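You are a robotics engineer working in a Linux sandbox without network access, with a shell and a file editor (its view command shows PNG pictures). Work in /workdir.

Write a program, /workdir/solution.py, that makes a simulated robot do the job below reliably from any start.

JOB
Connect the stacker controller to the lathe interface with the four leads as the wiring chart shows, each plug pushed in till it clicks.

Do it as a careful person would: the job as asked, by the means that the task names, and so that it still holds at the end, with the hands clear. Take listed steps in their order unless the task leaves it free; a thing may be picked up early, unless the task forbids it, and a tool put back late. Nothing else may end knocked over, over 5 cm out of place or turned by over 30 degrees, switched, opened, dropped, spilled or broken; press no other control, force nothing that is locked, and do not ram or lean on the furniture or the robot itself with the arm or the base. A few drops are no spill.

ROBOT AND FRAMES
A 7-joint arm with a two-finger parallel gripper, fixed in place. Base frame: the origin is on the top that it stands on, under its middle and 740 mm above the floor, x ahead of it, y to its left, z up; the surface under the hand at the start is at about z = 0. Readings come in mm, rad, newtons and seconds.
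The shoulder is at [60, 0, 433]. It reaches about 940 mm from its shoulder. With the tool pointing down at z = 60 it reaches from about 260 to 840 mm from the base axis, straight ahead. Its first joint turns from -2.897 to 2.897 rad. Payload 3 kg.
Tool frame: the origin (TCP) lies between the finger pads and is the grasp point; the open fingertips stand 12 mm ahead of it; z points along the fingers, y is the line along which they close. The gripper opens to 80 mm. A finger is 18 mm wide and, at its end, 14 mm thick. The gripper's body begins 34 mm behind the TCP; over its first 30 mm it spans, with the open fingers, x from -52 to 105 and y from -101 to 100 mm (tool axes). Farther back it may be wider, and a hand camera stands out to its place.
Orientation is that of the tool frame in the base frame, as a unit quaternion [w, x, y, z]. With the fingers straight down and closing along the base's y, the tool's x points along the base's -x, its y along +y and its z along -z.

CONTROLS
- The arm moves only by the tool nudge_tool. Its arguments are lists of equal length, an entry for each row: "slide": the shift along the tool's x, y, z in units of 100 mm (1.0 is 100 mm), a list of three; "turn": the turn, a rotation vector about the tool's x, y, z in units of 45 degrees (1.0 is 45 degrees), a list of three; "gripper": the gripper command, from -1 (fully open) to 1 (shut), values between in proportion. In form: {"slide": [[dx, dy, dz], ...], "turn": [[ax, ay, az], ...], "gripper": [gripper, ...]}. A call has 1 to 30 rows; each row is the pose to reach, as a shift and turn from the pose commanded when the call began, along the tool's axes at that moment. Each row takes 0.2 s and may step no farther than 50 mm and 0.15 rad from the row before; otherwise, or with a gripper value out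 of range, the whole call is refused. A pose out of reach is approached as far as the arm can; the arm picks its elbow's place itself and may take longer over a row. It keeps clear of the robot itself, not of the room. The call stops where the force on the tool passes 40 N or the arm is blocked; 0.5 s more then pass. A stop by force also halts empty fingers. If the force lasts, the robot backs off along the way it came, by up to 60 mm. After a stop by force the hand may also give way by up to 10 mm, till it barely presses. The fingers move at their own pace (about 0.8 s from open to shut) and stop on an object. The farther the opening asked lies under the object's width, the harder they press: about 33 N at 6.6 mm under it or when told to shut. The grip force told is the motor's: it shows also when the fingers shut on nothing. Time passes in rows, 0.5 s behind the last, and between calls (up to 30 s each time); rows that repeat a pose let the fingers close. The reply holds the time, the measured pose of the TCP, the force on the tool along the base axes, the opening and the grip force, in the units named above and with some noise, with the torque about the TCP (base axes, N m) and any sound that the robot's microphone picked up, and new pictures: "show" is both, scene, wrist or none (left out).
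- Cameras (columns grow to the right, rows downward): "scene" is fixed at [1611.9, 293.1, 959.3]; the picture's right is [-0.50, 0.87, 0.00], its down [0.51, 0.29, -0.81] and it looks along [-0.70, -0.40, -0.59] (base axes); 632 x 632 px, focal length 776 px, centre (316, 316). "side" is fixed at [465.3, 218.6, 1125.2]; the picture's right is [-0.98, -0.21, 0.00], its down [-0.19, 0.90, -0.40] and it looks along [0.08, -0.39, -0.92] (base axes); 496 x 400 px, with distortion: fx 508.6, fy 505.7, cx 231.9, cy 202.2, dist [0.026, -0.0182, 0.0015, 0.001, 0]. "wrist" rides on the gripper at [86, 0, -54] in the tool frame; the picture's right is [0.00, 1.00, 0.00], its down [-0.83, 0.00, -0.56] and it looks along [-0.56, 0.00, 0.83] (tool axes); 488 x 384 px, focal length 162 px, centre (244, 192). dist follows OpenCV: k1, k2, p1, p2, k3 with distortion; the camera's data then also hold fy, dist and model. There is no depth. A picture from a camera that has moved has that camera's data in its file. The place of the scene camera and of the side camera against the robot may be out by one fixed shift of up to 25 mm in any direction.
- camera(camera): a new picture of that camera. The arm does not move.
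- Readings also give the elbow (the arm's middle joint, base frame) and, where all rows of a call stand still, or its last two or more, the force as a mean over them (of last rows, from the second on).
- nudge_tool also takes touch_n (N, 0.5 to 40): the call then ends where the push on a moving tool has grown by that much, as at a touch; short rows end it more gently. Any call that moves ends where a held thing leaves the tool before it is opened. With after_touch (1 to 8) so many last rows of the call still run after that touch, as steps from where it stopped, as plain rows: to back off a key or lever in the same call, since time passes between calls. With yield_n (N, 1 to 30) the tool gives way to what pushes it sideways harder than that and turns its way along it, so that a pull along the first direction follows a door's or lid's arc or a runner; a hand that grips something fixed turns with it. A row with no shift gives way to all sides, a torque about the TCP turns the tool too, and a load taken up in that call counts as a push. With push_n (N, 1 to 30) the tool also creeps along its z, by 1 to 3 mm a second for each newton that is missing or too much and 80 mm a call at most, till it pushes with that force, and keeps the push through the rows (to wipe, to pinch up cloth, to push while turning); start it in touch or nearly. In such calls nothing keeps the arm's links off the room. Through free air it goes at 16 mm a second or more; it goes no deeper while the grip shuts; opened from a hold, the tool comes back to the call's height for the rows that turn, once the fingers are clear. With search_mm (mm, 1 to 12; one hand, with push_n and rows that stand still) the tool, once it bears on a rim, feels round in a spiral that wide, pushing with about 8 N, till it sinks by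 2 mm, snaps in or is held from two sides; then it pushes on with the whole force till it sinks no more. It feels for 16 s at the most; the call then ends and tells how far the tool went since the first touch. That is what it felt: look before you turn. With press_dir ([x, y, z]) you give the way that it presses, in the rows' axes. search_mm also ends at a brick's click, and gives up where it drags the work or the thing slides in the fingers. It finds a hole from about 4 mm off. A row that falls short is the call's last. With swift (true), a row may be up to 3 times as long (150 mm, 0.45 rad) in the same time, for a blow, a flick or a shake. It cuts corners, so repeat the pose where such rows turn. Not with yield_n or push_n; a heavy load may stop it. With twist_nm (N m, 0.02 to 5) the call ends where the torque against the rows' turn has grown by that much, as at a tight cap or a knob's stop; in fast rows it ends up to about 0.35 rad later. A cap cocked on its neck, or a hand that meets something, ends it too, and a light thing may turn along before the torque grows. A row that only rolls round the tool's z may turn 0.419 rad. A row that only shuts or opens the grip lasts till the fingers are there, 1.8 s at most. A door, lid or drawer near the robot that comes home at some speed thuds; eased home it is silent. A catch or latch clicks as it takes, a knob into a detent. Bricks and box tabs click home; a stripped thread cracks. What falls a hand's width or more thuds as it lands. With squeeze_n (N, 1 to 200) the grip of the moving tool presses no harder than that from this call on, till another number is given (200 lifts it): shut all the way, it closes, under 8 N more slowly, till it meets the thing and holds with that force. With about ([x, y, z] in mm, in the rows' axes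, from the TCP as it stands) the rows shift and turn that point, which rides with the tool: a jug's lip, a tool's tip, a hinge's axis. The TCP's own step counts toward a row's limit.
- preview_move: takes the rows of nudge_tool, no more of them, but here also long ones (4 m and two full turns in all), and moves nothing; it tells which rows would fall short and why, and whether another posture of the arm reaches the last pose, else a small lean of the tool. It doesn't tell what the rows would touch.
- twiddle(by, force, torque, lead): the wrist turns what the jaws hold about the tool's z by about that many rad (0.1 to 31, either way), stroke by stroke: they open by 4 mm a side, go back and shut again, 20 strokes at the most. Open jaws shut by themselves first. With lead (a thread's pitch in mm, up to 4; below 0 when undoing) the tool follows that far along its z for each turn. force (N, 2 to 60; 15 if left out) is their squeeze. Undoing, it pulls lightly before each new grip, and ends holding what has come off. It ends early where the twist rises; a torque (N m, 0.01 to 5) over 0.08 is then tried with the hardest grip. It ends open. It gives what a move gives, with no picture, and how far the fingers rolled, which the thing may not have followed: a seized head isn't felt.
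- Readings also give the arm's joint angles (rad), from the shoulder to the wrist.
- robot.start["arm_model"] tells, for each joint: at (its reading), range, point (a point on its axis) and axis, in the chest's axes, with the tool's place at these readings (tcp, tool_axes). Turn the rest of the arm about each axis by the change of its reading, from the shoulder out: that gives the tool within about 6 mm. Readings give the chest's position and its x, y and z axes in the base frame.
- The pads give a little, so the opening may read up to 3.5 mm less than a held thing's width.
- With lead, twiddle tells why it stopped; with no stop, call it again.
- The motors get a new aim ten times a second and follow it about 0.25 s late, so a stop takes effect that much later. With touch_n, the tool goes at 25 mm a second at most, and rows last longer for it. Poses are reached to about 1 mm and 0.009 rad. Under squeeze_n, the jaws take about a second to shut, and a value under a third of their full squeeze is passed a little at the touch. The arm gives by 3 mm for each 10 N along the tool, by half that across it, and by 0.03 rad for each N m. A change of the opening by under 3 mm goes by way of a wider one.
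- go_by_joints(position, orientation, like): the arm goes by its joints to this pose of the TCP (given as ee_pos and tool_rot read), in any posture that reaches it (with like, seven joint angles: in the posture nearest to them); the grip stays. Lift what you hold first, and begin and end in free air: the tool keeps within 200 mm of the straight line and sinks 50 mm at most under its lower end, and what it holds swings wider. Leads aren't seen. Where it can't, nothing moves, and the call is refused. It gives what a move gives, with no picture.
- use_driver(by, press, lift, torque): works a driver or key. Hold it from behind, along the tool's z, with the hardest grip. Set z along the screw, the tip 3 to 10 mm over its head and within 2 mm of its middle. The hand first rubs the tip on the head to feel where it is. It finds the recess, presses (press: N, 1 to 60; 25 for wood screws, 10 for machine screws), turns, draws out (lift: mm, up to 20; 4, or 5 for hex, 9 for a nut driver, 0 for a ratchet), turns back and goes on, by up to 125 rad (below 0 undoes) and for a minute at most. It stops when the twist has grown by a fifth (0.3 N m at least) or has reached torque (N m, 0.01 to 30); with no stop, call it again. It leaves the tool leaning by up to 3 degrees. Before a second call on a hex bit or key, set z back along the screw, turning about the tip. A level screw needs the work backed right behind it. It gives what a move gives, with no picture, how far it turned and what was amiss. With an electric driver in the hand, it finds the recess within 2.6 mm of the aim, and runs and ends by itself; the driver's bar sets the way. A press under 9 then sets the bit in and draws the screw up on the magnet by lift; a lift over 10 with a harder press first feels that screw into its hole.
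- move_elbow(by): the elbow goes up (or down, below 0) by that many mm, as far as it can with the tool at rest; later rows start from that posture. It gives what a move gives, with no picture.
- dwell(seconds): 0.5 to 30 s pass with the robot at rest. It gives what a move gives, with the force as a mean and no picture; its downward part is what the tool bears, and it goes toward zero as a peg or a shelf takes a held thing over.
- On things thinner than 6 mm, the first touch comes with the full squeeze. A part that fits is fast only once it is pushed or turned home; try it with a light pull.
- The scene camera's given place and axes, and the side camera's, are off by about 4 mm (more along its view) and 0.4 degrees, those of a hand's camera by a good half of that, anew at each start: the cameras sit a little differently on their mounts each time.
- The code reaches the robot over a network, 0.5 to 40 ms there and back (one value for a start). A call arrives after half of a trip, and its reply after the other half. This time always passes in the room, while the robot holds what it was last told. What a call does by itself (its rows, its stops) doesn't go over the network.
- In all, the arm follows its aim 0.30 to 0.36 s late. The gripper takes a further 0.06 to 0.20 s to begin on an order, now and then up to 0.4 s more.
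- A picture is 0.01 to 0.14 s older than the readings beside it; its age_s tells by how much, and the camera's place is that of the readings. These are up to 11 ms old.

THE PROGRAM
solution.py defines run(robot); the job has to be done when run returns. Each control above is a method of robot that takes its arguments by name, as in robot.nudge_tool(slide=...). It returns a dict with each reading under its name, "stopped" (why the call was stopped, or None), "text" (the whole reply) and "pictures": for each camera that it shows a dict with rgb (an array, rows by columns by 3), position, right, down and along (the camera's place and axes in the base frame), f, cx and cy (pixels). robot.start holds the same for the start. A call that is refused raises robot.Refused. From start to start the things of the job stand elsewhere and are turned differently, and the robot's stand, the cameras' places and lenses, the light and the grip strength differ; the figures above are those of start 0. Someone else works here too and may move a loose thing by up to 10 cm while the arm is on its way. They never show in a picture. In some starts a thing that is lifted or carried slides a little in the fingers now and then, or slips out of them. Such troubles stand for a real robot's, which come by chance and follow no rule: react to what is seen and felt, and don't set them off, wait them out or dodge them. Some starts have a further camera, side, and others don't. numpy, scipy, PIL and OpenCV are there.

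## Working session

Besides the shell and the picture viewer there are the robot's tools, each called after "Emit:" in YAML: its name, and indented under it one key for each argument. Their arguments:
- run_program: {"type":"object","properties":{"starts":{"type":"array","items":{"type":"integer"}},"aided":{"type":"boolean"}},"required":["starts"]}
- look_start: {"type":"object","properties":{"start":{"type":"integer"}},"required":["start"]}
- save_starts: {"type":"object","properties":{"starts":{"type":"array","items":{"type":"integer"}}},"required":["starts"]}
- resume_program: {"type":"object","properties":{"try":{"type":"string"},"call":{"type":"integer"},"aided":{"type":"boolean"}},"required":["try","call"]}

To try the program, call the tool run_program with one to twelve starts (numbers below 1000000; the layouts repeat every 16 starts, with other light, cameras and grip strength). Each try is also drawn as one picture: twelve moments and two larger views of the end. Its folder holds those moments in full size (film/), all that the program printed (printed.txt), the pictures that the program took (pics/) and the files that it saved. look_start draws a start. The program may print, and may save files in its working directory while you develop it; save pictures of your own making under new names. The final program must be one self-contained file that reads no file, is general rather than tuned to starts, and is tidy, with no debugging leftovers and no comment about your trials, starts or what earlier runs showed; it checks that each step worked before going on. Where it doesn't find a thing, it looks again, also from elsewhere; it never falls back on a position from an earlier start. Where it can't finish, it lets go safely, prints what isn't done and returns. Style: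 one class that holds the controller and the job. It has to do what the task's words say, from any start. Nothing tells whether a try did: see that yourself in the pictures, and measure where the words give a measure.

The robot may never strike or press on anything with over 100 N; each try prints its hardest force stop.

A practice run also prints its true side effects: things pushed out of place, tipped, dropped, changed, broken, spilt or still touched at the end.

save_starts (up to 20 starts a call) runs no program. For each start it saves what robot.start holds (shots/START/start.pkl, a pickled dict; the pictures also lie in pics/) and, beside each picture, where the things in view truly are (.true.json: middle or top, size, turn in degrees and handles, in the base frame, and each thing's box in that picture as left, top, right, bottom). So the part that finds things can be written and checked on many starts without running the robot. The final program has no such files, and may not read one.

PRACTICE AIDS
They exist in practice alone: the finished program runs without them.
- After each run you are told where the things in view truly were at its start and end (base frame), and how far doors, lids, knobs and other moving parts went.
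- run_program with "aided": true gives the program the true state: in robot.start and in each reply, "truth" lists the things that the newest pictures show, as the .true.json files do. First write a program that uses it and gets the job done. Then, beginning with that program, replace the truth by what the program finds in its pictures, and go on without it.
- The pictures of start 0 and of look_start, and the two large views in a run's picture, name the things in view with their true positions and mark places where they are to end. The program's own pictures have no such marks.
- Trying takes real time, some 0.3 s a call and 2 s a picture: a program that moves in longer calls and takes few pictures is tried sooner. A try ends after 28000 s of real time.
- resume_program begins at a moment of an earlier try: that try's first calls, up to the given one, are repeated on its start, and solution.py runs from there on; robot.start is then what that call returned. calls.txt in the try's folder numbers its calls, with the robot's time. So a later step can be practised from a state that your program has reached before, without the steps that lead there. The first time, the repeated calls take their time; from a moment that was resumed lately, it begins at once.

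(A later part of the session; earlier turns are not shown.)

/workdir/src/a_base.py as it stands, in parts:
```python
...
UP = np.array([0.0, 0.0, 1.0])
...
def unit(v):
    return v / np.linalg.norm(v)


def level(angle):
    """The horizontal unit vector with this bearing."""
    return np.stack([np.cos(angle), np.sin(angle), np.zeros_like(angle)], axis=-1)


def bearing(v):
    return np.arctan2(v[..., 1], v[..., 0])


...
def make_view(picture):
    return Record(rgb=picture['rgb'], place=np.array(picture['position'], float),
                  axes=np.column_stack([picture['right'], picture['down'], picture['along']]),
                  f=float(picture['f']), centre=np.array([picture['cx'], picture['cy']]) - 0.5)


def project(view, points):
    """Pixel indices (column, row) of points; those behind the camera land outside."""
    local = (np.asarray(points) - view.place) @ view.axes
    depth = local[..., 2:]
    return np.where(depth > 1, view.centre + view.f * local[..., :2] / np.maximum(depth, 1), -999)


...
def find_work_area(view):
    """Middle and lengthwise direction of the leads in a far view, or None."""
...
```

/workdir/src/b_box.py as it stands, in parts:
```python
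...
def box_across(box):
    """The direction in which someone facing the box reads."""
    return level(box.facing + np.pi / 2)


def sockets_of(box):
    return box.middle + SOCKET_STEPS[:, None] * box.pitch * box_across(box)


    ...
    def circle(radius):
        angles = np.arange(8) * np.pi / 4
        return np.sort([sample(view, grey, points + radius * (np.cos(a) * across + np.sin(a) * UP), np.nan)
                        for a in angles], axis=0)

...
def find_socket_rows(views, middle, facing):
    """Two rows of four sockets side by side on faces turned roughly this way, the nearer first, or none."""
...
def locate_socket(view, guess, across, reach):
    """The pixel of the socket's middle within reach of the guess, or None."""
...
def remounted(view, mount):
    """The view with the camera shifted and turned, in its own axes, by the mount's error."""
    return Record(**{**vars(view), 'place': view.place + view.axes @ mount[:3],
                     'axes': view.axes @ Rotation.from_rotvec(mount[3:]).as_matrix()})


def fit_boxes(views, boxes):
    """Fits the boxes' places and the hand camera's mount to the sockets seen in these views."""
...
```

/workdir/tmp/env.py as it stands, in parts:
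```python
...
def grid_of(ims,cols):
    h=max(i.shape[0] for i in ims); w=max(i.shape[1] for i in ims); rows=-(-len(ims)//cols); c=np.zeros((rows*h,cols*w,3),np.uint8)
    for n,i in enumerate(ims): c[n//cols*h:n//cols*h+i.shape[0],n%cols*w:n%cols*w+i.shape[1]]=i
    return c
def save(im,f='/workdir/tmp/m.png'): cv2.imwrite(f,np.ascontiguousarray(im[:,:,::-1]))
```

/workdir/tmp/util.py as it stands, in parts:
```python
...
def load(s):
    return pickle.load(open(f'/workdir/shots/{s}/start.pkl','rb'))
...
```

Emit:
run_program:
  starts: [134,135,136,137,138,139,140,141,142,143,144,145]

```text
start 134: the program ran to its end; ended at 879 s after 310 calls; force stops 0; side effects: none; picture: runs/047_start134/film.png
truly, at the start (base frame, mm): yellow lead middle [569.0, -138.0, 3.0]; yellow plug middle [842.0, -194.0, 7.0], turned -95.0 degrees; yellow plug middle [294.0, -98.0, 7.0], turned -84.0 degrees; blue lead middle [458.0, 39.0, 3.0]; blue plug middle [743.0, 41.0, 7.0], turned -89.0 degrees; blue plug middle [174.0, 37.0, 7.0], turned -89.0 degrees; red lead middle [415.0, -152.0, 4.0]; red plug middle [698.0, -123.0, 7.0], turned -93.0 degrees; red plug middle [131.0, -171.0, 7.0], turned -82.0 degrees; green lead middle [472.0, -49.0, 3.0]; green plug middle [756.0, -56.0, 7.0], turned -90.0 degrees; green plug middle [187.0, -44.0, 7.0], turned -90.0 degrees
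truly, at the end (base frame, mm): yellow lead middle [510.0, -110.0, 25.0]; yellow plug middle [660.0, -235.0, 50.0], turned -118.0 degrees; yellow plug middle [340.0, -234.0, 51.0], turned 180.0 degrees; blue lead middle [424.0, -117.0, 27.0]; blue plug middle [609.0, -235.0, 50.0], turned 96.0 degrees; blue plug middle [240.0, -235.0, 50.0], turned 107.0 degrees; red lead middle [459.0, -104.0, 30.0]; red plug middle [560.0, -235.0, 50.0], turned -180.0 degrees; red plug middle [390.0, -235.0, 50.0], turned 180.0 degrees; green lead middle [399.0, -95.0, 23.0]; green plug middle [510.0, -235.0, 50.0], turned -148.0 degrees; green plug middle [290.0, -235.0, 50.0], turned 21.0 degrees
Trying again: the fingers did not get hold of the red lead.
Trying again: the fingers did not get hold of the red lead.
Trying again: the fingers landed on something.
Trying again: the fingers did not get hold of the red lead.
Trying again: the fingers landed on something.
Trying again: the fingers landed on something.
All four leads are connected as the chart shows.

start 135: the program ran to its end; ended at 795 s after 279 calls; force stops 0; side effects: none; picture: runs/047_start135/film.png
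truly, at the start (base frame, mm): yellow lead middle [444.0, -225.0, 3.0]; yellow plug middle [729.0, -221.0, 7.0], turned -88.0 degrees; yellow plug middle [160.0, -228.0, 7.0], turned -88.0 degrees; blue lead middle [525.0, 11.0, 3.0]; blue plug middle [805.0, -37.0, 7.0], turned -99.0 degrees; blue plug middle [244.0, 59.0, 7.0], turned -99.0 degrees; red lead middle [508.0, -106.0, 3.0]; red plug middle [792.0, -120.0, 7.0], turned -92.0 degrees; red plug middle [224.0, -91.0, 7.0], turned -92.0 degrees; green lead middle [336.0, -144.0, 3.0]; green plug middle [621.0, -133.0, 7.0], turned -86.0 degrees; green plug middle [52.0, -156.0, 7.0], turned -87.0 degrees
truly, at the end (base frame, mm): yellow lead middle [451.0, -107.0, 21.0]; yellow plug middle [610.0, -235.0, 50.0], turned -144.0 degrees; yellow plug middle [290.0, -234.0, 49.0], turned 178.0 degrees; blue lead middle [376.0, -119.0, 24.0]; blue plug middle [560.0, -235.0, 50.0], turned -19.0 degrees; blue plug middle [190.0, -235.0, 50.0], turned 2.0 degrees; red lead middle [435.0, -90.0, 23.0]; red plug middle [510.0, -235.0, 50.0], turned -6.0 degrees; red plug middle [340.0, -234.0, 50.0], turned -106.0 degrees; green lead middle [332.0, -98.0, 34.0]; green plug middle [460.0, -235.0, 50.0], turned 10.0 degrees; green plug middle [240.0, -234.0, 50.0], turned 51.0 degrees
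All four leads are connected as the chart shows.

start 136: the program ran to its end; ended at 822 s after 289 calls; force stops 0; side effects: none; picture: runs/047_start136/film.png
truly, at the start (base frame, mm): yellow lead middle [472.0, -287.0, 3.0]; yellow plug middle [756.0, -301.0, 7.0], turned -93.0 degrees; yellow plug middle [189.0, -290.0, 7.0], turned -89.0 degrees; blue lead middle [472.0, -58.0, 3.0]; blue plug middle [752.0, -113.0, 7.0], turned -100.0 degrees; blue plug middle [193.0, -4.0, 7.0], turned -100.0 degrees; red lead middle [327.0, -278.0, 5.0]; red plug middle [552.0, -131.0, 7.0], turned -42.0 degrees; red plug middle [52.0, -314.0, 7.0], turned -88.0 degrees; green lead middle [318.0, -225.0, 3.0]; green plug middle [602.0, -241.0, 7.0], turned -92.0 degrees; green plug middle [34.0, -211.0, 7.0], turned -92.0 degrees
truly, at the end (base frame, mm): yellow lead middle [458.0, -207.0, 23.0]; yellow plug middle [610.0, -335.0, 50.0], turned -89.0 degrees; yellow plug middle [290.0, -335.0, 50.0], turned 105.0 degrees; blue lead middle [383.0, -219.0, 33.0]; blue plug middle [559.0, -334.0, 51.0], turned 105.0 degrees; blue plug middle [190.0, -334.0, 50.0], turned 61.0 degrees; red lead middle [441.0, -221.0, 28.0]; red plug middle [510.0, -335.0, 50.0], turned -180.0 degrees; red plug middle [340.0, -335.0, 50.0], turned -170.0 degrees; green lead middle [346.0, -193.0, 30.0]; green plug middle [460.0, -334.0, 49.0], turned 0.0 degrees; green plug middle [240.0, -335.0, 50.0], turned -1.0 degrees
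Trying again: the lead caught on something.
All four leads are connected as the chart shows.

start 137: the program ran to its end; ended at 711 s after 244 calls; force stops 0; side effects: none; picture: runs/047_start137/film.png
truly, at the start (base frame, mm): yellow lead middle [470.0, -247.0, 4.0]; yellow plug middle [749.0, -295.0, 7.0], turned -91.0 degrees; yellow plug middle [191.0, -207.0, 7.0], turned -88.0 degrees; blue lead middle [492.0, -106.0, 3.0]; blue plug middle [776.0, -95.0, 7.0], turned -87.0 degrees; blue plug middle [207.0, -116.0, 7.0], turned -87.0 degrees; red lead middle [500.0, -201.0, 4.0]; red plug middle [782.0, -183.0, 7.0], turned -81.0 degrees; red plug middle [233.0, -152.0, 7.0], turned 179.0 degrees; green lead middle [371.0, -249.0, 5.0]; green plug middle [643.0, -176.0, 8.0], turned -155.0 degrees; green plug middle [89.0, -260.0, 7.0], turned -94.0 degrees
truly, at the end (base frame, mm): yellow lead middle [447.0, -217.0, 30.0]; yellow plug middle [610.0, -335.0, 50.0], turned -26.0 degrees; yellow plug middle [290.0, -334.0, 50.0], turned 63.0 degrees; blue lead middle [373.0, -217.0, 30.0]; blue plug middle [560.0, -335.0, 50.0], turned -14.0 degrees; blue plug middle [190.0, -335.0, 50.0], turned 129.0 degrees; red lead middle [417.0, -191.0, 28.0]; red plug middle [510.0, -335.0, 50.0], turned 180.0 degrees; red plug middle [340.0, -335.0, 50.0], turned -180.0 degrees; green lead middle [384.0, -218.0, 22.0]; green plug middle [460.0, -335.0, 50.0], turned 7.0 degrees; green plug middle [240.0, -335.0, 50.0], turned -180.0 degrees
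All four leads are connected as the chart shows.

start 138: the program ran to its end; ended at 608 s after 252 calls; force stops 0; side effects: none; picture: runs/047_start138/film.png
truly, at the start (base frame, mm): yellow lead middle [362.0, -455.0, 3.0]; yellow plug middle [554.0, -665.0, 7.0], turned -137.0 degrees; yellow plug middle [170.0, -244.0, 7.0], turned -136.0 degrees; blue lead middle [473.0, -378.0, 5.0]; blue plug middle [644.0, -597.0, 7.0], turned 58.0 degrees; blue plug middle [313.0, -149.0, 7.0], turned -130.0 degrees; red lead middle [255.0, -435.0, 3.0]; red plug middle [450.0, -642.0, 7.0], turned -136.0 degrees; red plug middle [61.0, -227.0, 7.0], turned -136.0 degrees; green lead middle [425.0, -331.0, 3.0]; green plug middle [655.0, -499.0, 7.0], turned -122.0 degrees; green plug middle [197.0, -161.0, 7.0], turned -125.0 degrees
truly, at the end (base frame, mm): yellow lead middle [343.0, -429.0, 24.0]; yellow plug middle [372.0, -632.0, 50.0], turned 136.0 degrees; yellow plug middle [146.0, -406.0, 50.0], turned 117.0 degrees; blue lead middle [290.0, -386.0, 25.0]; blue plug middle [336.0, -597.0, 50.0], turned -46.0 degrees; blue plug middle [75.0, -335.0, 50.0], turned -44.0 degrees; red lead middle [359.0, -429.0, 20.0]; red plug middle [301.0, -561.0, 49.0], turned 135.0 degrees; red plug middle [181.0, -441.0, 50.0], turned -135.0 degrees; green lead middle [287.0, -351.0, 24.0]; green plug middle [266.0, -526.0, 50.0], turned 79.0 degrees; green plug middle [110.0, -371.0, 50.0], turned -174.0 degrees
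Trying again: the lead slipped out of the fingers.
Trying again: the lead slipped out of the fingers.
All four leads are connected as the chart shows.

start 139: the program ran to its end; ended at 612 s after 224 calls; force stops 0; side effects: none; picture: runs/047_start139/film.png
truly, at the start (base frame, mm): yellow lead middle [566.0, -119.0, 3.0]; yellow plug middle [846.0, -73.0, 7.0], turned -82.0 degrees; yellow plug middle [283.0, -156.0, 7.0], turned -80.0 degrees; blue lead middle [606.0, -35.0, 5.0]; blue plug middle [885.0, -28.0, 7.0], turned 101.0 degrees; blue plug middle [347.0, 56.0, 7.0], turned -127.0 degrees; red lead middle [506.0, -96.0, 4.0]; red plug middle [788.0, -122.0, 7.0], turned -94.0 degrees; red plug middle [224.0, -71.0, 7.0], turned -96.0 degrees; green lead middle [573.0, 30.0, 3.0]; green plug middle [854.0, 81.0, 7.0], turned -76.0 degrees; green plug middle [295.0, -31.0, 7.0], turned -78.0 degrees
truly, at the end (base frame, mm): yellow lead middle [584.0, -61.0, 24.0]; yellow plug middle [760.0, -185.0, 50.0], turned -23.0 degrees; yellow plug middle [440.0, -184.0, 51.0], turned -178.0 degrees; blue lead middle [540.0, -75.0, 24.0]; blue plug middle [710.0, -185.0, 50.0], turned 0.0 degrees; blue plug middle [340.0, -185.0, 50.0], turned 16.0 degrees; red lead middle [629.0, -77.0, 30.0]; red plug middle [660.0, -185.0, 50.0], turned 1.0 degrees; red plug middle [490.0, -185.0, 50.0], turned 0.0 degrees; green lead middle [497.0, -46.0, 21.0]; green plug middle [610.0, -185.0, 50.0], turned -177.0 degrees; green plug middle [390.0, -185.0, 50.0], turned 12.0 degrees
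All four leads are connected as the chart shows.

start 140: the program ran to its end; ended at 1836 s after 373 calls; force stops 0; side effects: none; picture: runs/047_start140/film.png
truly, at the start (base frame, mm): yellow lead middle [509.0, -228.0, 4.0]; yellow plug middle [792.0, -219.0, 7.0], turned -85.0 degrees; yellow plug middle [226.0, -228.0, 7.0], turned -91.0 degrees; blue lead middle [399.0, -163.0, 6.0]; blue plug middle [680.0, -116.0, 7.0], turned -85.0 degrees; blue plug middle [117.0, -195.0, 7.0], turned 89.0 degrees; red lead middle [583.0, -224.0, 3.0]; red plug middle [856.0, -157.0, 7.0], turned -78.0 degrees; red plug middle [309.0, -279.0, 7.0], turned -87.0 degrees; green lead middle [419.0, -179.0, 3.0]; green plug middle [700.0, -167.0, 7.0], turned -78.0 degrees; green plug middle [139.0, -158.0, 7.0], turned -90.0 degrees
truly, at the end (base frame, mm): yellow lead middle [509.0, -228.0, 4.0]; yellow plug middle [792.0, -219.0, 7.0], turned -85.0 degrees; yellow plug middle [226.0, -228.0, 7.0], turned -91.0 degrees; blue lead middle [399.0, -163.0, 6.0]; blue plug middle [680.0, -116.0, 7.0], turned -85.0 degrees; blue plug middle [117.0, -195.0, 7.0], turned 89.0 degrees; red lead middle [583.0, -224.0, 3.0]; red plug middle [856.0, -157.0, 7.0], turned -78.0 degrees; red plug middle [309.0, -279.0, 7.0], turned -87.0 degrees; green lead middle [419.0, -179.0, 3.0]; green plug middle [700.0, -167.0, 7.0], turned -78.0 degrees; green plug middle [139.0, -158.0, 7.0], turned -90.0 degrees
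not where it was seen.
Trying again: the green lead is not where it was seen.
Trying again: the red lead is not where it was seen.
Trying again: the red plug is not where it was seen.
Trying again: the blue plug is not where it was seen.
Trying again: the red lead is not where it was seen.
Trying again: the green lead is not where it was seen.
Trying again: the yellow lead is not where it was seen.
Trying again: the red plug is not where it was seen.
Trying again: the blue lead is not where it was seen.
Trying again: the yellow lead is not where it was seen.
Trying again: the blue lead is not where it was seen.
Trying again: the red lead is not where it was seen.
Trying again: the red lead is not where it was seen.
Trying again: the green plug is not where it was seen.
Trying again: the blue lead is not where it was seen.
Trying again: the red plug is not where it was seen.
Trying again: the yellow plug is not where it was seen.
Trying again: the yellow lead is not where it was seen.
Trying again: the blue lead is not where it was seen.
Trying again: the red lead is not where it was seen.
Trying again: the blue plug is not where it was seen.
Trying again: the green lead is not where it was seen.
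Trying again: the yellow lead is not where it was seen.
Trying again: the red lead is not where it was seen.
Trying again: the green lead is not where it was seen.
Trying again: the blue lead is not where it was seen.
Trying again: the green lead is not where it was seen.
Trying again: the green plug is not where it was seen.
Trying again: the yellow lead is not where it was seen.
Trying again: the red lead is not where it was seen.
Trying again: the red plug is not where it was seen.
Trying again: the yellow plug is not where it was seen.
Trying again: the yellow lead is not where it was seen.
Trying again: the blue lead is not where it was seen.
Trying again: the red lead is not where it was seen.
Trying again: the yellow lead is not where it was seen.
Trying again: the blue lead is not where it was seen.
Trying again: the red lead is not where it was seen.
Trying again: the green plug is not where it was seen.
Trying again: the yellow plug is not where it was seen.
Trying again: the yellow lead is not where it was seen.
Not done: the yellow lead at the stacker, the yellow lead at the lathe, the blue lead at the stacker, the blue lead at the lathe, the red lead at the stacker, the red lead at the lathe, the green lead at the stacker, the green lead at the lathe.

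start 141: the program ran to its end; ended at 741 s after 274 calls; force stops 0; side effects: none; picture: runs/047_start141/film.png
truly, at the start (base frame, mm): yellow lead middle [367.0, -250.0, 3.0]; yellow plug middle [648.0, -206.0, 7.0], turned -80.0 degrees; yellow plug middle [85.0, -293.0, 7.0], turned -80.0 degrees; blue lead middle [552.0, -188.0, 3.0]; blue plug middle [832.0, -149.0, 7.0], turned -84.0 degrees; blue plug middle [274.0, -236.0, 7.0], turned -84.0 degrees; red lead middle [534.0, -283.0, 3.0]; red plug middle [815.0, -244.0, 7.0], turned -81.0 degrees; red plug middle [252.0, -322.0, 7.0], turned -81.0 degrees; green lead middle [520.0, -184.0, 4.0]; green plug middle [804.0, -200.0, 7.0], turned -91.0 degrees; green plug middle [238.0, -173.0, 7.0], turned -89.0 degrees
truly, at the end (base frame, mm): yellow lead middle [487.0, -208.0, 24.0]; yellow plug middle [660.0, -335.0, 50.0], turned 180.0 degrees; yellow plug middle [340.0, -335.0, 50.0], turned 37.0 degrees; blue lead middle [431.0, -217.0, 32.0]; blue plug middle [610.0, -335.0, 50.0], turned -12.0 degrees; blue plug middle [240.0, -335.0, 50.0], turned -179.0 degrees; red lead middle [472.0, -189.0, 22.0]; red plug middle [560.0, -335.0, 50.0], turned -40.0 degrees; red plug middle [390.0, -335.0, 50.0], turned 180.0 degrees; green lead middle [433.0, -207.0, 22.0]; green plug middle [510.0, -335.0, 50.0], turned 135.0 degrees; green plug middle [290.0, -335.0, 50.0], turned 2.0 degrees
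Trying again: the fingers landed on something.
All four leads are connected as the chart shows.

start 142: the program ran to its end; ended at 731 s after 372 calls; force stops 0; side effects: none; picture: runs/047_start142/film.png
truly, at the start (base frame, mm): yellow lead middle [543.0, 201.0, 4.0]; yellow plug middle [696.0, 441.0, 7.0], turned -35.0 degrees; yellow plug middle [397.0, -42.0, 7.0], turned -35.0 degrees; blue lead middle [400.0, 271.0, 3.0]; blue plug middle [599.0, 475.0, 7.0], turned -43.0 degrees; blue plug middle [201.0, 68.0, 7.0], turned -43.0 degrees; red lead middle [523.0, 197.0, 3.0]; red plug middle [728.0, 390.0, 7.0], turned -44.0 degrees; red plug middle [343.0, -21.0, 7.0], turned -34.0 degrees; green lead middle [419.0, 127.0, 3.0]; green plug middle [606.0, 342.0, 7.0], turned -39.0 degrees; green plug middle [234.0, -88.0, 7.0], turned -40.0 degrees
truly, at the end (base frame, mm): yellow lead middle [496.0, 205.0, 25.0]; yellow plug middle [703.0, 230.0, 49.0], turned -28.0 degrees; yellow plug middle [477.0, 4.0, 50.0], turned -135.0 degrees; blue lead middle [454.0, 147.0, 26.0]; blue plug middle [668.0, 195.0, 50.0], turned -3.0 degrees; blue plug middle [406.0, -67.0, 50.0], turned -158.0 degrees; red lead middle [492.0, 219.0, 23.0]; red plug middle [632.0, 160.0, 50.0], turned -158.0 degrees; red plug middle [512.0, 39.0, 50.0], turned -135.0 degrees; green lead middle [424.0, 147.0, 25.0]; green plug middle [597.0, 124.0, 50.0], turned -32.0 degrees; green plug middle [442.0, -31.0, 50.0], turned 22.0 degrees
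Trying again: the fingers landed on something.
All four leads are connected as the chart shows.

start 143: the program ran to its end; ended at 1564 s after 507 calls; force stops 0; side effects: none; picture: runs/047_start143/film.png
truly, at the start (base frame, mm): yellow lead middle [471.0, 103.0, 3.0]; yellow plug middle [682.0, 293.0, 7.0], turned -48.0 degrees; yellow plug middle [257.0, -86.0, 7.0], turned -47.0 degrees; blue lead middle [505.0, 281.0, 6.0]; blue plug middle [729.0, 452.0, 7.0], turned 121.0 degrees; blue plug middle [261.0, 145.0, 7.0], turned -78.0 degrees; red lead middle [575.0, 216.0, 3.0]; red plug middle [788.0, 405.0, 7.0], turned -48.0 degrees; red plug middle [362.0, 27.0, 7.0], turned -45.0 degrees; green lead middle [397.0, 238.0, 3.0]; green plug middle [599.0, 437.0, 7.0], turned -49.0 degrees; green plug middle [186.0, 50.0, 7.0], turned -58.0 degrees
truly, at the end (base frame, mm): yellow lead middle [471.0, 103.0, 3.0]; yellow plug middle [682.0, 293.0, 7.0], turned -48.0 degrees; yellow plug middle [257.0, -86.0, 7.0], turned -47.0 degrees; blue lead middle [505.0, 282.0, 6.0]; blue plug middle [730.0, 453.0, 7.0], turned 122.0 degrees; blue plug middle [261.0, 145.0, 7.0], turned -78.0 degrees; red lead middle [575.0, 216.0, 3.0]; red plug middle [788.0, 405.0, 7.0], turned -48.0 degrees; red plug middle [362.0, 27.0, 7.0], turned -45.0 degrees; green lead middle [397.0, 238.0, 3.0]; green plug middle [599.0, 437.0, 7.0], turned -49.0 degrees; green plug middle [186.0, 50.0, 7.0], turned -58.0 degrees
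 where it was seen.
Trying again: the blue plug is not where it was seen.
Trying again: the yellow lead is not where it was seen.
Trying again: the yellow plug is not where it was seen.
Trying again: the yellow lead is not where it was seen.
Trying again: the green plug is not where it was seen.
Trying again: the fingers landed on something.
Trying again: the blue plug is not where it was seen.
Trying again: the green lead is not where it was seen.
Trying again: the blue lead is not where it was seen.
Trying again: the yellow plug is not where it was seen.
Trying again: the yellow lead is not where it was seen.
Trying again: the green lead is not where it was seen.
Trying again: the blue plug is not where it was seen.
Trying again: the blue lead is not where it was seen.
Trying again: the green lead is not where it was seen.
Trying again: the green plug is not where it was seen.
Trying again: the blue plug is not where it was seen.
Trying again: the yellow lead is not where it was seen.
Trying again: the blue lead is not where it was seen.
Trying again: the green lead is not where it was seen.
Trying again: the yellow plug is not where it was seen.
Trying again: the blue lead is not where it was seen.
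Trying again: the blue plug is not where it was seen.
Trying again: the green lead is not where it was seen.
Trying again: the green plug is not where it was seen.
Trying again: the blue plug is not where it was seen.
Trying again: the yellow lead is not where it was seen.
Trying again: the yellow plug is not where it was seen.
Trying again: the fingers landed on something.
Trying again: the green lead is not where it was seen.
Trying again: the green plug is not where it was seen.
Trying again: the blue lead is not where it was seen.
Trying again: the blue plug is not where it was seen.
Trying again: the green lead is not where it was seen.
Trying again: the blue lead is not where it was seen.
Trying again: the blue plug is not where it was seen.
Trying again: the blue lead is not where it was seen.
Trying again: the green lead is not where it was seen.
Trying again: the yellow lead is not where it was seen.
Trying again: the blue plug is not where it was seen.
Trying again: the yellow plug is not where it was seen.
Not done: the yellow lead at the stacker, the yellow lead at the lathe, the blue lead at the stacker, the blue lead at the lathe, the red lead at the stacker, the red lead at the lathe, the green lead at the stacker, the green lead at the lathe.

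start 144: the program ran to its end; ended at 579 s after 204 calls; force stops 0; side effects: none; picture: runs/047_start144/film.png
truly, at the start (base frame, mm): yellow lead middle [552.0, -181.0, 3.0]; yellow plug middle [830.0, -125.0, 7.0], turned -86.0 degrees; yellow plug middle [271.0, -225.0, 7.0], turned -80.0 degrees; blue lead middle [540.0, -149.0, 5.0]; blue plug middle [818.0, -208.0, 7.0], turned -95.0 degrees; blue plug middle [260.0, -97.0, 7.0], turned -96.0 degrees; red lead middle [399.0, -287.0, 3.0]; red plug middle [682.0, -308.0, 7.0], turned -93.0 degrees; red plug middle [115.0, -266.0, 7.0], turned -93.0 degrees; green lead middle [432.0, -138.0, 3.0]; green plug middle [712.0, -127.0, 7.0], turned -95.0 degrees; green plug middle [151.0, -136.0, 7.0], turned -101.0 degrees
truly, at the end (base frame, mm): yellow lead middle [483.0, -211.0, 22.0]; yellow plug middle [660.0, -334.0, 50.0], turned -61.0 degrees; yellow plug middle [340.0, -334.0, 50.0], turned 19.0 degrees; blue lead middle [438.0, -221.0, 25.0]; blue plug middle [610.0, -334.0, 50.0], turned -141.0 degrees; blue plug middle [240.0, -335.0, 50.0], turned 180.0 degrees; red lead middle [479.0, -189.0, 22.0]; red plug middle [560.0, -334.0, 50.0], turned -126.0 degrees; red plug middle [390.0, -334.0, 49.0], turned 79.0 degrees; green lead middle [404.0, -194.0, 25.0]; green plug middle [510.0, -334.0, 50.0], turned -126.0 degrees; green plug middle [290.0, -334.0, 49.0], turned 119.0 degrees
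Trying again: the lead slipped out of the fingers.
All four leads are connected as the chart shows.

start 145: the program ran to its end; ended at 734 s after 266 calls; force stops 0; side effects: none; picture: runs/047_start145/film.png
truly, at the start (base frame, mm): yellow lead middle [337.0, 304.0, 3.0]; yellow plug middle [364.0, 586.0, 7.0], turned -4.0 degrees; yellow plug middle [311.0, 23.0, 7.0], turned 0.0 degrees; blue lead middle [197.0, 308.0, 4.0]; blue plug middle [164.0, 556.0, 7.0], turned 153.0 degrees; blue plug middle [266.0, 53.0, 7.0], turned -10.0 degrees; red lead middle [300.0, 409.0, 4.0]; red plug middle [268.0, 690.0, 7.0], turned 8.0 degrees; red plug middle [339.0, 128.0, 7.0], turned -2.0 degrees; green lead middle [202.0, 327.0, 3.0]; green plug middle [202.0, 611.0, 7.0], turned 0.0 degrees; green plug middle [192.0, 44.0, 7.0], turned -1.0 degrees
truly, at the end (base frame, mm): yellow lead middle [256.0, 448.0, 22.0]; yellow plug middle [385.0, 610.0, 50.0], turned -90.0 degrees; yellow plug middle [384.0, 290.0, 50.0], turned -152.0 degrees; blue lead middle [269.0, 375.0, 29.0]; blue plug middle [385.0, 560.0, 50.0], turned 90.0 degrees; blue plug middle [385.0, 190.0, 50.0], turned 90.0 degrees; red lead middle [239.0, 427.0, 24.0]; red plug middle [385.0, 510.0, 50.0], turned 90.0 degrees; red plug middle [384.0, 340.0, 51.0], turned -88.0 degrees; green lead middle [245.0, 353.0, 26.0]; green plug middle [385.0, 460.0, 50.0], turned 79.0 degrees; green plug middle [384.0, 240.0, 51.0], turned -36.0 degrees
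Trying again: the fingers landed on something.
All four leads are connected as the chart shows.
```

```bash
cd /workdir; md5sum solution.py; for s in 140 143 142; do echo == $s; head -8 runs/047_start$s/printed.txt; head -50 runs/047_start$s/calls.txt | awk '{printf "%s:%s:%s ", $1,$2,substr($4,1,4)}'; echo; ls runs/047_start$s/pics | grep png | head -24 | tr '\n' ' '; echo; done; cat tmp/env.py; cat runs/047_start140/pics/000_wrist.json
```

```text
6fb94bd9f19914106f31c44b1a6e82aa  solution.py
== 140
Trying again: the red lead is not where it was seen.
Trying again: the green lead is not where it was seen.
Trying again: the red lead is not where it was seen.
Trying again: the red lead is not where it was seen.
Trying again: the green lead is not where it was seen.
Trying again: the red lead is not where it was seen.
Trying again: the red plug is not where it was seen.
Trying again: the blue plug is not where it was seen.
1:7.1:nudg 2:7.1:came 3:9.7:nudg 4:9.7:came 5:15.5:nudg 6:19.6:nudg 7:19.6:came 8:22.2:nudg 9:22.2:came 10:28.0:nudg 11:32.0:nudg 12:32.0:came 13:35.1:nudg 14:35.1:came 15:39.3:nudg 16:43.3:nudg 17:43.3:came 18:46.0:nudg 19:46.0:came 20:50.0:nudg 21:54.1:nudg 22:54.1:came 23:57.2:nudg 24:57.2:came 25:62.2:nudg 26:62.2:came 27:66.4:nudg 28:66.4:came 29:68.9:nudg 30:68.9:came 31:87.9:nudg 32:87.9:came 33:89.8:nudg 34:93.8:nudg 35:93.8:came 36:96.3:nudg 37:96.3:came 38:112.8:nudg 39:112.8:came 40:114.5:nudg 41:118.5:nudg 42:118.5:came 43:121.0:nudg 44:121.0:came 45:140.3:nudg 46:140.3:came 47:142.0:nudg 48:146.1:nudg 49:146.1:came 50:148.5:nudg 
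000_scene.png 000_side.png 000_wrist.png 003_wrist.png 005_wrist.png 009_wrist.png 012_wrist.png 016_wrist.png 019_wrist.png 023_wrist.png 025_wrist.png 029_wrist.png 032_wrist.png 035_wrist.png 037_wrist.png 040_wrist.png 043_wrist.png 047_wrist.png 049_wrist.png 052_wrist.png 055_wrist.png 058_wrist.png 061_wrist.png 064_wrist.png 
== 143
Trying again: the yellow plug is not where it was seen.
Trying again: the yellow lead is not where it was seen.
Trying again: the yellow lead is not where it was seen.
Trying again: the yellow plug is not where it was seen.
Trying again: the blue plug is not where it was seen.
Trying again: the yellow lead is not where it was seen.
Trying again: the yellow plug is not where it was seen.
Trying again: the yellow lead is not where it was seen.
1:5.7:nudg 2:8.7:nudg 3:8.7:came 4:11.6:nudg 5:11.6:came 6:17.3:nudg 7:21.2:nudg 8:21.2:came 9:23.9:nudg 10:23.9:came 11:29.7:nudg 12:33.8:nudg 13:33.8:came 14:36.9:nudg 15:36.9:came 16:41.1:nudg 17:45.1:nudg 18:45.1:came 19:47.8:nudg 20:47.9:came 21:52.0:nudg 22:56.0:nudg 23:56.0:came 24:59.1:nudg 25:59.1:came 26:64.2:nudg 27:64.2:came 28:68.5:nudg 29:68.5:came 30:71.0:nudg 31:71.0:came 32:76.3:nudg 33:76.3:came 34:81.2:nudg 35:83.7:go_b 36:85.8:nudg 37:85.8:came 38:87.7:nudg 39:92.8:nudg 40:92.8:came 41:95.3:nudg 42:95.3:came 43:100.4:nudg 44:100.4:came 45:104.8:nudg 46:107.4:go_b 47:109.7:nudg 48:109.7:came 49:111.6:nudg 50:113.4:nudg 
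000_scene.png 000_side.png 000_wrist.png 004_wrist.png 007_wrist.png 011_wrist.png 014_wrist.png 018_wrist.png 021_wrist.png 025_wrist.png 027_wrist.png 031_wrist.png 034_wrist.png 037_wrist.png 039_wrist.png 042_wrist.png 045_wrist.png 050_wrist.png 054_wrist.png 056_wrist.png 059_wrist.png 064_wrist.png 070_wrist.png 072_wrist.png 
== 142
Trying again: the fingers landed on something.
All four leads are connected as the chart shows.
1:5.5:nudg 2:8.8:nudg 3:8.8:came 4:11.4:nudg 5:11.4:came 6:17.3:nudg 7:21.3:nudg 8:21.3:came 9:23.9:nudg 10:23.9:came 11:29.6:nudg 12:33.6:nudg 13:33.7:came 14:36.7:nudg 15:36.7:came 16:41.3:nudg 17:41.3:came 18:45.6:nudg 19:45.6:came 20:48.1:nudg 21:48.1:came 22:62.0:nudg 23:66.1:go_b 24:68.1:nudg 25:68.1:came 26:69.6:nudg 27:72.8:nudg 28:73.9:nudg 29:75.3:nudg 30:94.5:nudg 31:112.2:nudg 32:128.5:nudg 33:128.5:came 34:130.0:nudg 35:131.0:nudg 36:132.0:nudg 37:134.6:nudg 38:137.2:nudg 39:139.1:nudg 40:140.9:nudg 41:142.5:nudg 42:144.9:nudg 43:147.0:nudg 44:147.0:came 45:149.4:nudg 46:149.4:came 47:153.9:nudg 48:153.9:came 49:173.9:nudg 50:173.9:came 
000_scene.png 000_side.png 000_wrist.png 004_wrist.png 007_wrist.png 011_wrist.png 014_wrist.png 018_wrist.png 021_wrist.png 023_wrist.png 026_wrist.png 028_wrist.png 034_wrist.png 046_wrist.png 059_wrist.png 061_wrist.png 064_wrist.png 067_wrist.png 075_wrist.png 087_wrist.png 089_wrist.png 092_wrist.png 101_wrist.png 114_wrist.png 
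import sys,pickle,time,glob,json,re; sys.path[:0]=['/workdir/tmp']
from util import load,truth,pk
exec(''.join(open(f).read() for f in sorted(glob.glob('/workdir/src/[a-z]_*.py'))))
np.set_printoptions(suppress=True,precision=2,linewidth=200,legacy='1.25')
def loadlog(run):
    L=pickle.load(open(f'/workdir/runs/{run}/log.pkl','rb'))
    return L,Record(**pickle.load(open(f'/workdir/runs/{run}/state.pkl','rb')))
def pic(L,i,mount=np.zeros(6),cam='wrist'):
    p=dict(L[i][2]['pictures'][cam])
    if isinstance(p['rgb'],bytes): p['rgb']=cv2.imdecode(np.frombuffer(p['rgb'],np.uint8),1)
    v=make_view(p)
    return remounted(v,mount) if cam=='wrist' else v
def grid_of(ims,cols):
    h=max(i.shape[0] for i in ims); w=max(i.shape[1] for i in ims); rows=-(-len(ims)//cols); c=np.zeros((rows*h,cols*w,3),np.uint8)
    for n,i in enumerate(ims): c[n//cols*h:n//cols*h+i.shape[0],n%cols*w:n%cols*w+i.shape[1]]=i
    return c
def save(im,f='/workdir/tmp/m.png'): cv2.imwrite(f,np.ascontiguousarray(im[:,:,::-1]))
{"position": [346.3, -238.5, 383.3], "right": [0.0016, 1.0, -0.001], "down": [0.8271, -0.0007, 0.562], "along": [0.562, -0.0017, -0.8271], "f": 161.7, "cx": 244.0, "cy": 192.0, "age_s": 0.025}
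```

View /workdir/runs/047_start140/film.png

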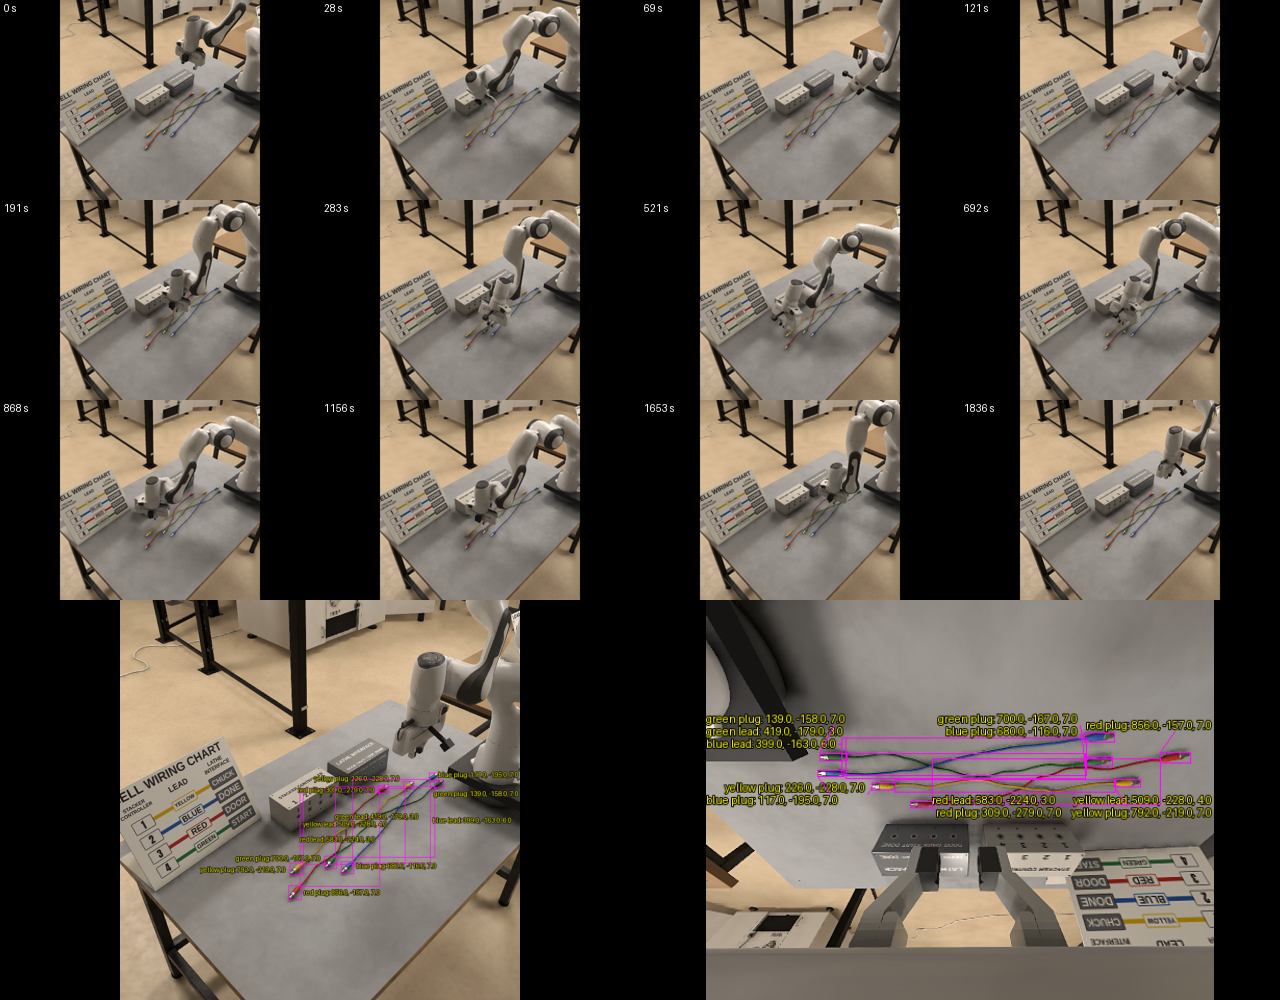

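View /workdir/runs/047_start143/film.png

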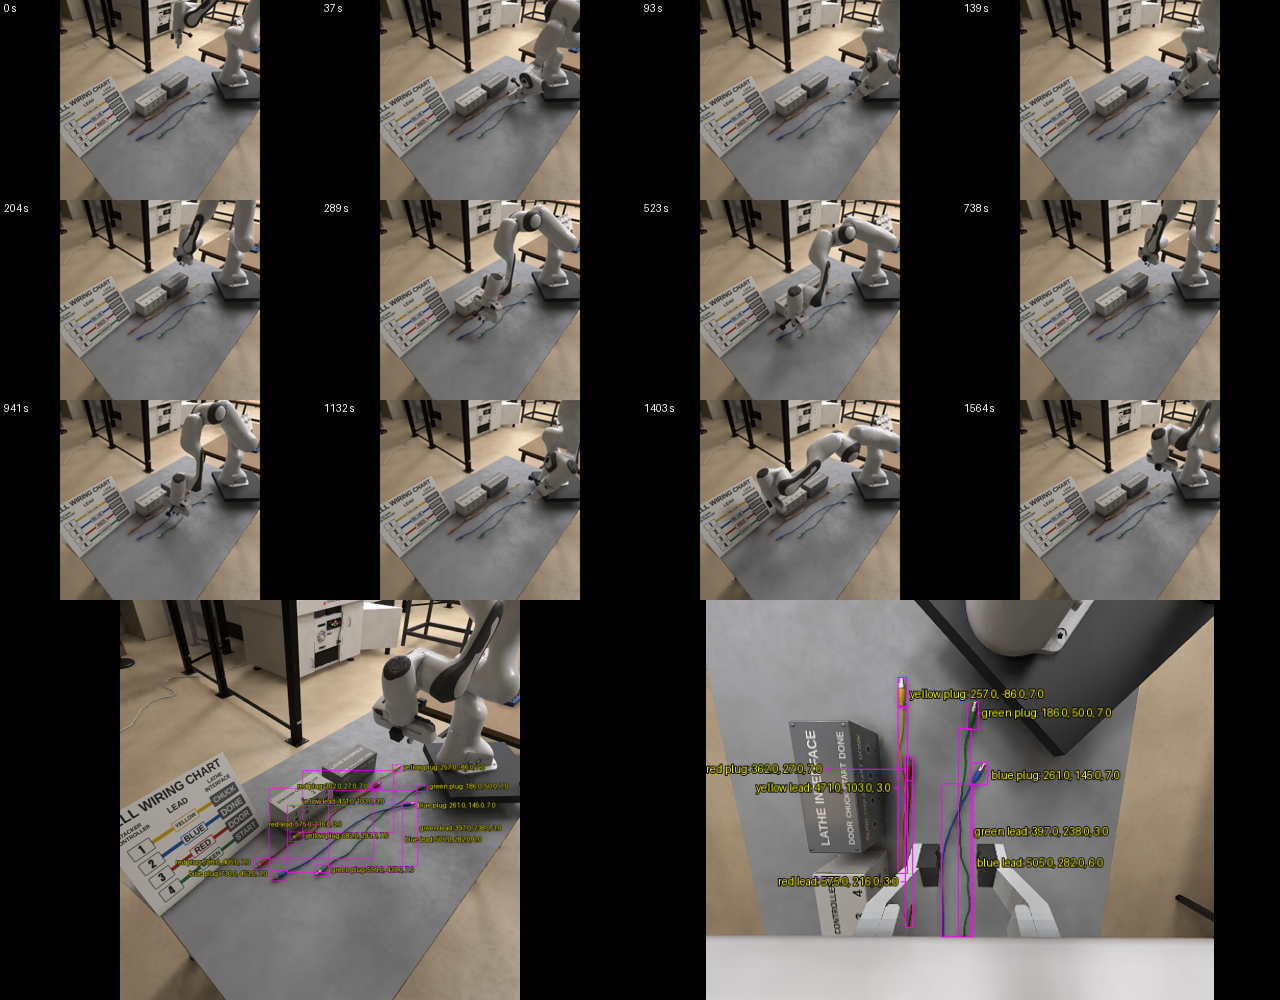

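```bash
cd /workdir; cat tmp/util.py; cat > tmp/refit.py <<'E'
exec(open('/workdir/tmp/env.py').read())
def views_of(run):
    fs=sorted(glob.glob(f'/workdir/runs/{run}/pics/*_wrist.png'))[1:]
    out=[]
    for f in fs[:14]:
        p=json.load(open(f[:-3]+'json')); p['rgb']=cv2.imread(f)[:,:,::-1].copy(); out.append(make_view(p))
    return out
def start_of(run):
    f=f'/workdir/runs/{run}/pics/000_scene.png'; p=json.load(open(f[:-3]+'json')); p['rgb']=cv2.imread(f)[:,:,::-1].copy(); scene=make_view(p)
    area=find_work_area(scene); side=np.cross(UP,area.along); facing=bearing(side*np.sign(side@(scene.place-area.middle)))
    return area,facing
if __name__=='__main__':
  for run in sys.argv[1:]:
    V=views_of(run); area,way=start_of(run)
    rows=find_socket_rows(V[:2],area.middle-150*level(way),way)
    print(run,'far rows',[(r.middle.round(1),round(np.degrees(r.facing),1),round(float(r.score),2)) for r in rows])
    near=find_socket_rows(V[2:4],(rows[0].middle+rows[1].middle)/2,way)
    print('   near rows',[(r.middle.round(1),round(np.degrees(r.facing),1),round(float(r.score),2)) for r in near])
    for n in (6,10):
        for name,g in (('far',rows),('near',near)):
            f=fit_boxes(V[2:n],g)
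            print('  ',n,name,f and (f.mount[:3].round(1),np.degrees(f.mount[3:]).round(2),[(b.middle.round(1),round(np.degrees(b.facing),1),round(b.pitch,2)) for b in f.boxes],round(f.spread,2)))
E
python3 tmp/refit.py 047_start140 047_start143 046_start124 046_start127
```

```text
import pickle,json,numpy as np,cv2
def load(s):
    return pickle.load(open(f'/workdir/shots/{s}/start.pkl','rb'))
def truth(s):
    out={}
    for c in ['scene','side','wrist']:
        try: t=json.load(open(f'/workdir/shots/{s}/pics/000_{c}.true.json'))
        except: continue
        for th in t['things']:
            out[(th['name'],tuple(th['centre']))]=th
    return list(out.values())
def proj(p,P):
    P=np.asarray(P,float); d=P-p['position']
    z=d@p['along']; x=d@p['right']/z; y=d@p['down']/z
    if p.get('dist') is not None:
        k1,k2,p1,p2,k3=p['dist']; r2=x*x+y*y; g=1+k1*r2+k2*r2*r2+k3*r2**3
        x,y=x*g+2*p1*x*y+p2*(r2+2*x*x), y*g+p1*(r2+2*y*y)+2*p2*x*y
    return np.stack([p['cx']+p['f']*x,p['cy']+p.get('fy',p['f'])*y],-1)
def ortho(p,z=0,x0=-300,x1=1000,y0=-750,y1=900,res=2):
    xs=np.arange(x0,x1,res); ys=np.arange(y1,y0,-res)
    X,Y=np.meshgrid(xs,ys)
    uv=proj(p,np.stack([X,Y,np.full_like(X,z)],-1)).astype(np.float32)
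    return cv2.remap(p['rgb'],uv[...,0]-.5,uv[...,1]-.5,cv2.INTER_LINEAR)
def pk(f,c='wrist'): return pickle.load(open(f,'rb'))['pictures'][c]
def plane(p,o,ex,ey,w,h,res):
    xs=(np.arange(int(w/res))+.5)*res; ys=(np.arange(int(h/res))+.5)*res
    X,Y=np.meshgrid(xs,ys)
    P=np.asarray(o,float)+X[...,None]*np.asarray(ex,float)+Y[...,None]*np.asarray(ey,float)
    uv=proj(p,P).astype(np.float32)
    return cv2.remap(p['rgb'],uv[...,0]-.5,uv[...,1]-.5,cv2.INTER_CUBIC)
def ray(p,u,v):
    d=p['along']+p['right']*(u-p['cx'])/p['f']+p['down']*(v-p['cy'])/p['f']; return d/np.linalg.norm(d)
def tri(obs):
    A=np.zeros((3,3)); b=np.zeros(3)
    for p,u,v in obs:
        d=ray(p,u,v); M=np.eye(3)-np.outer(d,d); A+=M; b+=M@p['position']
    return np.linalg.solve(A,b)
047_start140 far rows [(array([ 313.8, -360.9,   50. ]), 88.8, 0.5), (array([ 584.8, -360.8,   50. ]), 86.8, 0.5)]
   near rows [(array([ 315.9, -349.4,   50. ]), 88.8, 0.5), (array([ 585.3, -349.5,   50. ]), 88.8, 0.5)]
   6 far None
   6 near (array([0.4, 1.5, 5.2]), array([-0.27,  0.13,  0.12]), [(array([ 314.1, -350.1,   50. ]), 90.0, 50.03), (array([ 584.1, -350.1,   50. ]), 90.0, 50.04)], 0.15)
   10 far (array([ 1.3, 21.9, 24. ]), array([11.15, -0.33,  0.45]), [(array([ 313.8, -353.7,   50.3]), 89.5, 49.71), (array([ 583.2, -354.6,   49.8]), 90.0, 50.0)], 0.24)
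   10 near (array([0.4, 1.6, 5.3]), array([-0.23,  0.12,  0.13]), [(array([ 314.1, -349.9,   50.1]), 90.0, 49.95), (array([ 584. , -350.1,   49.9]), 90.0, 50.05)], 0.1)
047_start143 far rows [(array([441.1,   4.8,  50. ]), 133.7, 0.5), (array([632.3, 194.7,  50. ]), 133.7, 0.5)]
   near rows [(array([433. ,  15.6,  50. ]), 133.7, 0.5), (array([623.3, 206.7,  50. ]), 133.7, 0.5)]
   6 far None
   6 near None
   10 far (array([ 0.9, 26.8, 22.2]), array([11.73, -0.24,  0.49]), [(array([438.8,   6.6,  50.1]), 134.5, 49.98), (array([629.1, 197.9,  50. ]), 134.6, 49.81)], 0.29)
   10 near (array([1.2, 5. , 2.5]), array([-0.11, -0.23, -0.13]), [(array([436. ,  10.4,  49.9]), 135.1, 50.05), (array([626.6, 201.6,  50.1]), 135.0, 49.95)], 0.12)
046_start124 far rows [(array([ 309.4, -355.5,   50. ]), 89.7, 0.48), (array([ 582.2, -355.4,   50. ]), 87.7, 0.5)]
   near rows [(array([ 318.8, -351.6,   50. ]), 89.7, 0.5), (array([ 590.1, -351.6,   50. ]), 87.7, 0.5)]
   6 far (array([-2.1,  0.6,  2.9]), array([ 0.05, -0.22, -0.11]), [(array([ 315.4, -351.2,   50. ]), 89.7, 50.03), (array([ 585.2, -350.9,   50. ]), 89.7, 50.0)], 0.09)
   6 near (array([-2.1,  0.6,  2.9]), array([ 0.05, -0.22, -0.11]), [(array([ 315.4, -351.2,   50. ]), 89.7, 50.03), (array([ 585.2, -350.9,   50. ]), 89.7, 50.0)], 0.09)
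   10 far (array([-2.1,  0.6,  2.9]), array([ 0.05, -0.22, -0.11]), [(array([ 315.4, -351.2,   50. ]), 89.7, 50.03), (array([ 585.2, -350.9,   50. ]), 89.7, 50.0)], 0.09)
   10 near (array([-2.1,  0.6,  2.9]), array([ 0.05, -0.22, -0.11]), [(array([ 315.4, -351.2,   50. ]), 89.7, 50.03), (array([ 585.2, -350.9,   50. ]), 89.7, 50.0)], 0.09)
046_start127 far rows [(array([434.1,   9.2,  50. ]), 131.9, 0.5), (array([628.3, 202.6,  50. ]), 133.9, 0.5)]
   near rows [(array([441.,  15.,  50.]), 133.9, 0.5), (array([630.8, 206.7,  50. ]), 131.9, 0.5)]
   6 far (array([-3.7, -0.2,  1.4]), array([-0.02,  0.05,  0.08]), [(array([435.1,  10.7,  49.9]), 134.9, 50.01), (array([626.1, 201.5,  50.1]), 134.9, 50.0)], 0.06)
   6 near (array([-3.7, -0.2,  1.4]), array([-0.02,  0.05,  0.08]), [(array([435.1,  10.7,  49.9]), 134.9, 50.01), (array([626.1, 201.5,  50.1]), 134.9, 50.0)], 0.06)
   10 far (array([-3.7, -0.2,  1.4]), array([-0.02,  0.05,  0.08]), [(array([435.1,  10.7,  49.9]), 134.9, 50.01), (array([626.1, 201.5,  50.1]), 134.9, 50.0)], 0.06)
   10 near (array([-3.7, -0.2,  1.4]), array([-0.02,  0.05,  0.08]), [(array([435.1,  10.7,  49.9]), 134.9, 50.01), (array([626.1, 201.5,  50.1]), 134.9, 50.0)], 0.06)
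```

```bash
cd /workdir; cat > tmp/refit2.py <<'E'
exec(open('/workdir/tmp/refit.py').read().split("if __name__")[0])
ims=[]
for run in sys.argv[1:]:
    V=views_of(run); area,way=start_of(run)
    rows=find_socket_rows(V[:2],area.middle-150*level(way),way)
    near=find_socket_rows(V[2:4],(rows[0].middle+rows[1].middle)/2,way)
    good=fit_boxes(V[2:10],near)
    for v in V[2:6]:
        im=v.rgb.copy(); cam=remounted(v,good.mount)
        for g,t in zip(rows,good.boxes):
            for hole,true in zip(sockets_of(g),sockets_of(t)):
                sight=v.place-hole
                if np.linalg.norm(sight)<260 and unit(sight)@level(g.facing)>0.4:
                    px=project(cam,true); d=v.axes@np.r_[(px-v.centre)/v.f,1]; p=v.place+d*((hole-v.place)@level(g.facing))/(d@level(g.facing))
                    got=locate_socket(v,hole,box_across(g),14.0)
                    print('(%.0f,%.0f d%.0f %s)'%((p-hole)@box_across(g),p[2]-hole[2],np.linalg.norm(sight),'-' if got is None else 'ok' if np.linalg.norm(got-px)<1.5 else 'WRONG'),end=' ')
                    cv2.drawMarker(im,tuple(project(v,hole).round().astype(int).tolist()),(0,255,255),cv2.MARKER_CROSS,5)
                    if got is not None: cv2.circle(im,tuple(got.round().astype(int).tolist()),3,(255,0,0),1)
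        print(); ims.append(im[30:300,60:430])
save(grid_of(ims,4))
E
python3 tmp/refit2.py 047_start140 047_start143
```

```text
(-11,-19 d200 -) (-3,-17 d187 -) (4,-15 d187 -) (10,-14 d200 ok) 
(-11,-22 d200 WRONG) (-1,-18 d187 WRONG) (6,-14 d188 -) (10,-10 d201 ok) 
(-10,-9 d181 ok) (-2,-6 d166 ok) (2,-3 d166 ok) (4,0 d181 ok) 
(-10,-6 d180 ok) (-4,-5 d165 ok) (1,-4 d164 ok) (5,-3 d178 ok) 
(-10,-19 d198 -) (-3,-18 d185 -) (3,-16 d185 -) (8,-15 d198 -) 
(-11,-20 d197 WRONG) (-3,-19 d184 WRONG) (3,-18 d185 WRONG) (9,-16 d198 -) 
(9,-1 d254 -) (-5,-3 d178 ok) (-2,-1 d163 ok) (-0,-0 d163 ok) (1,1 d177 ok) 
(-4,-1 d178 ok) (-2,-0 d163 ok) (-0,1 d163 ok) (0,2 d178 ok) (-5,1 d250 -) 
```

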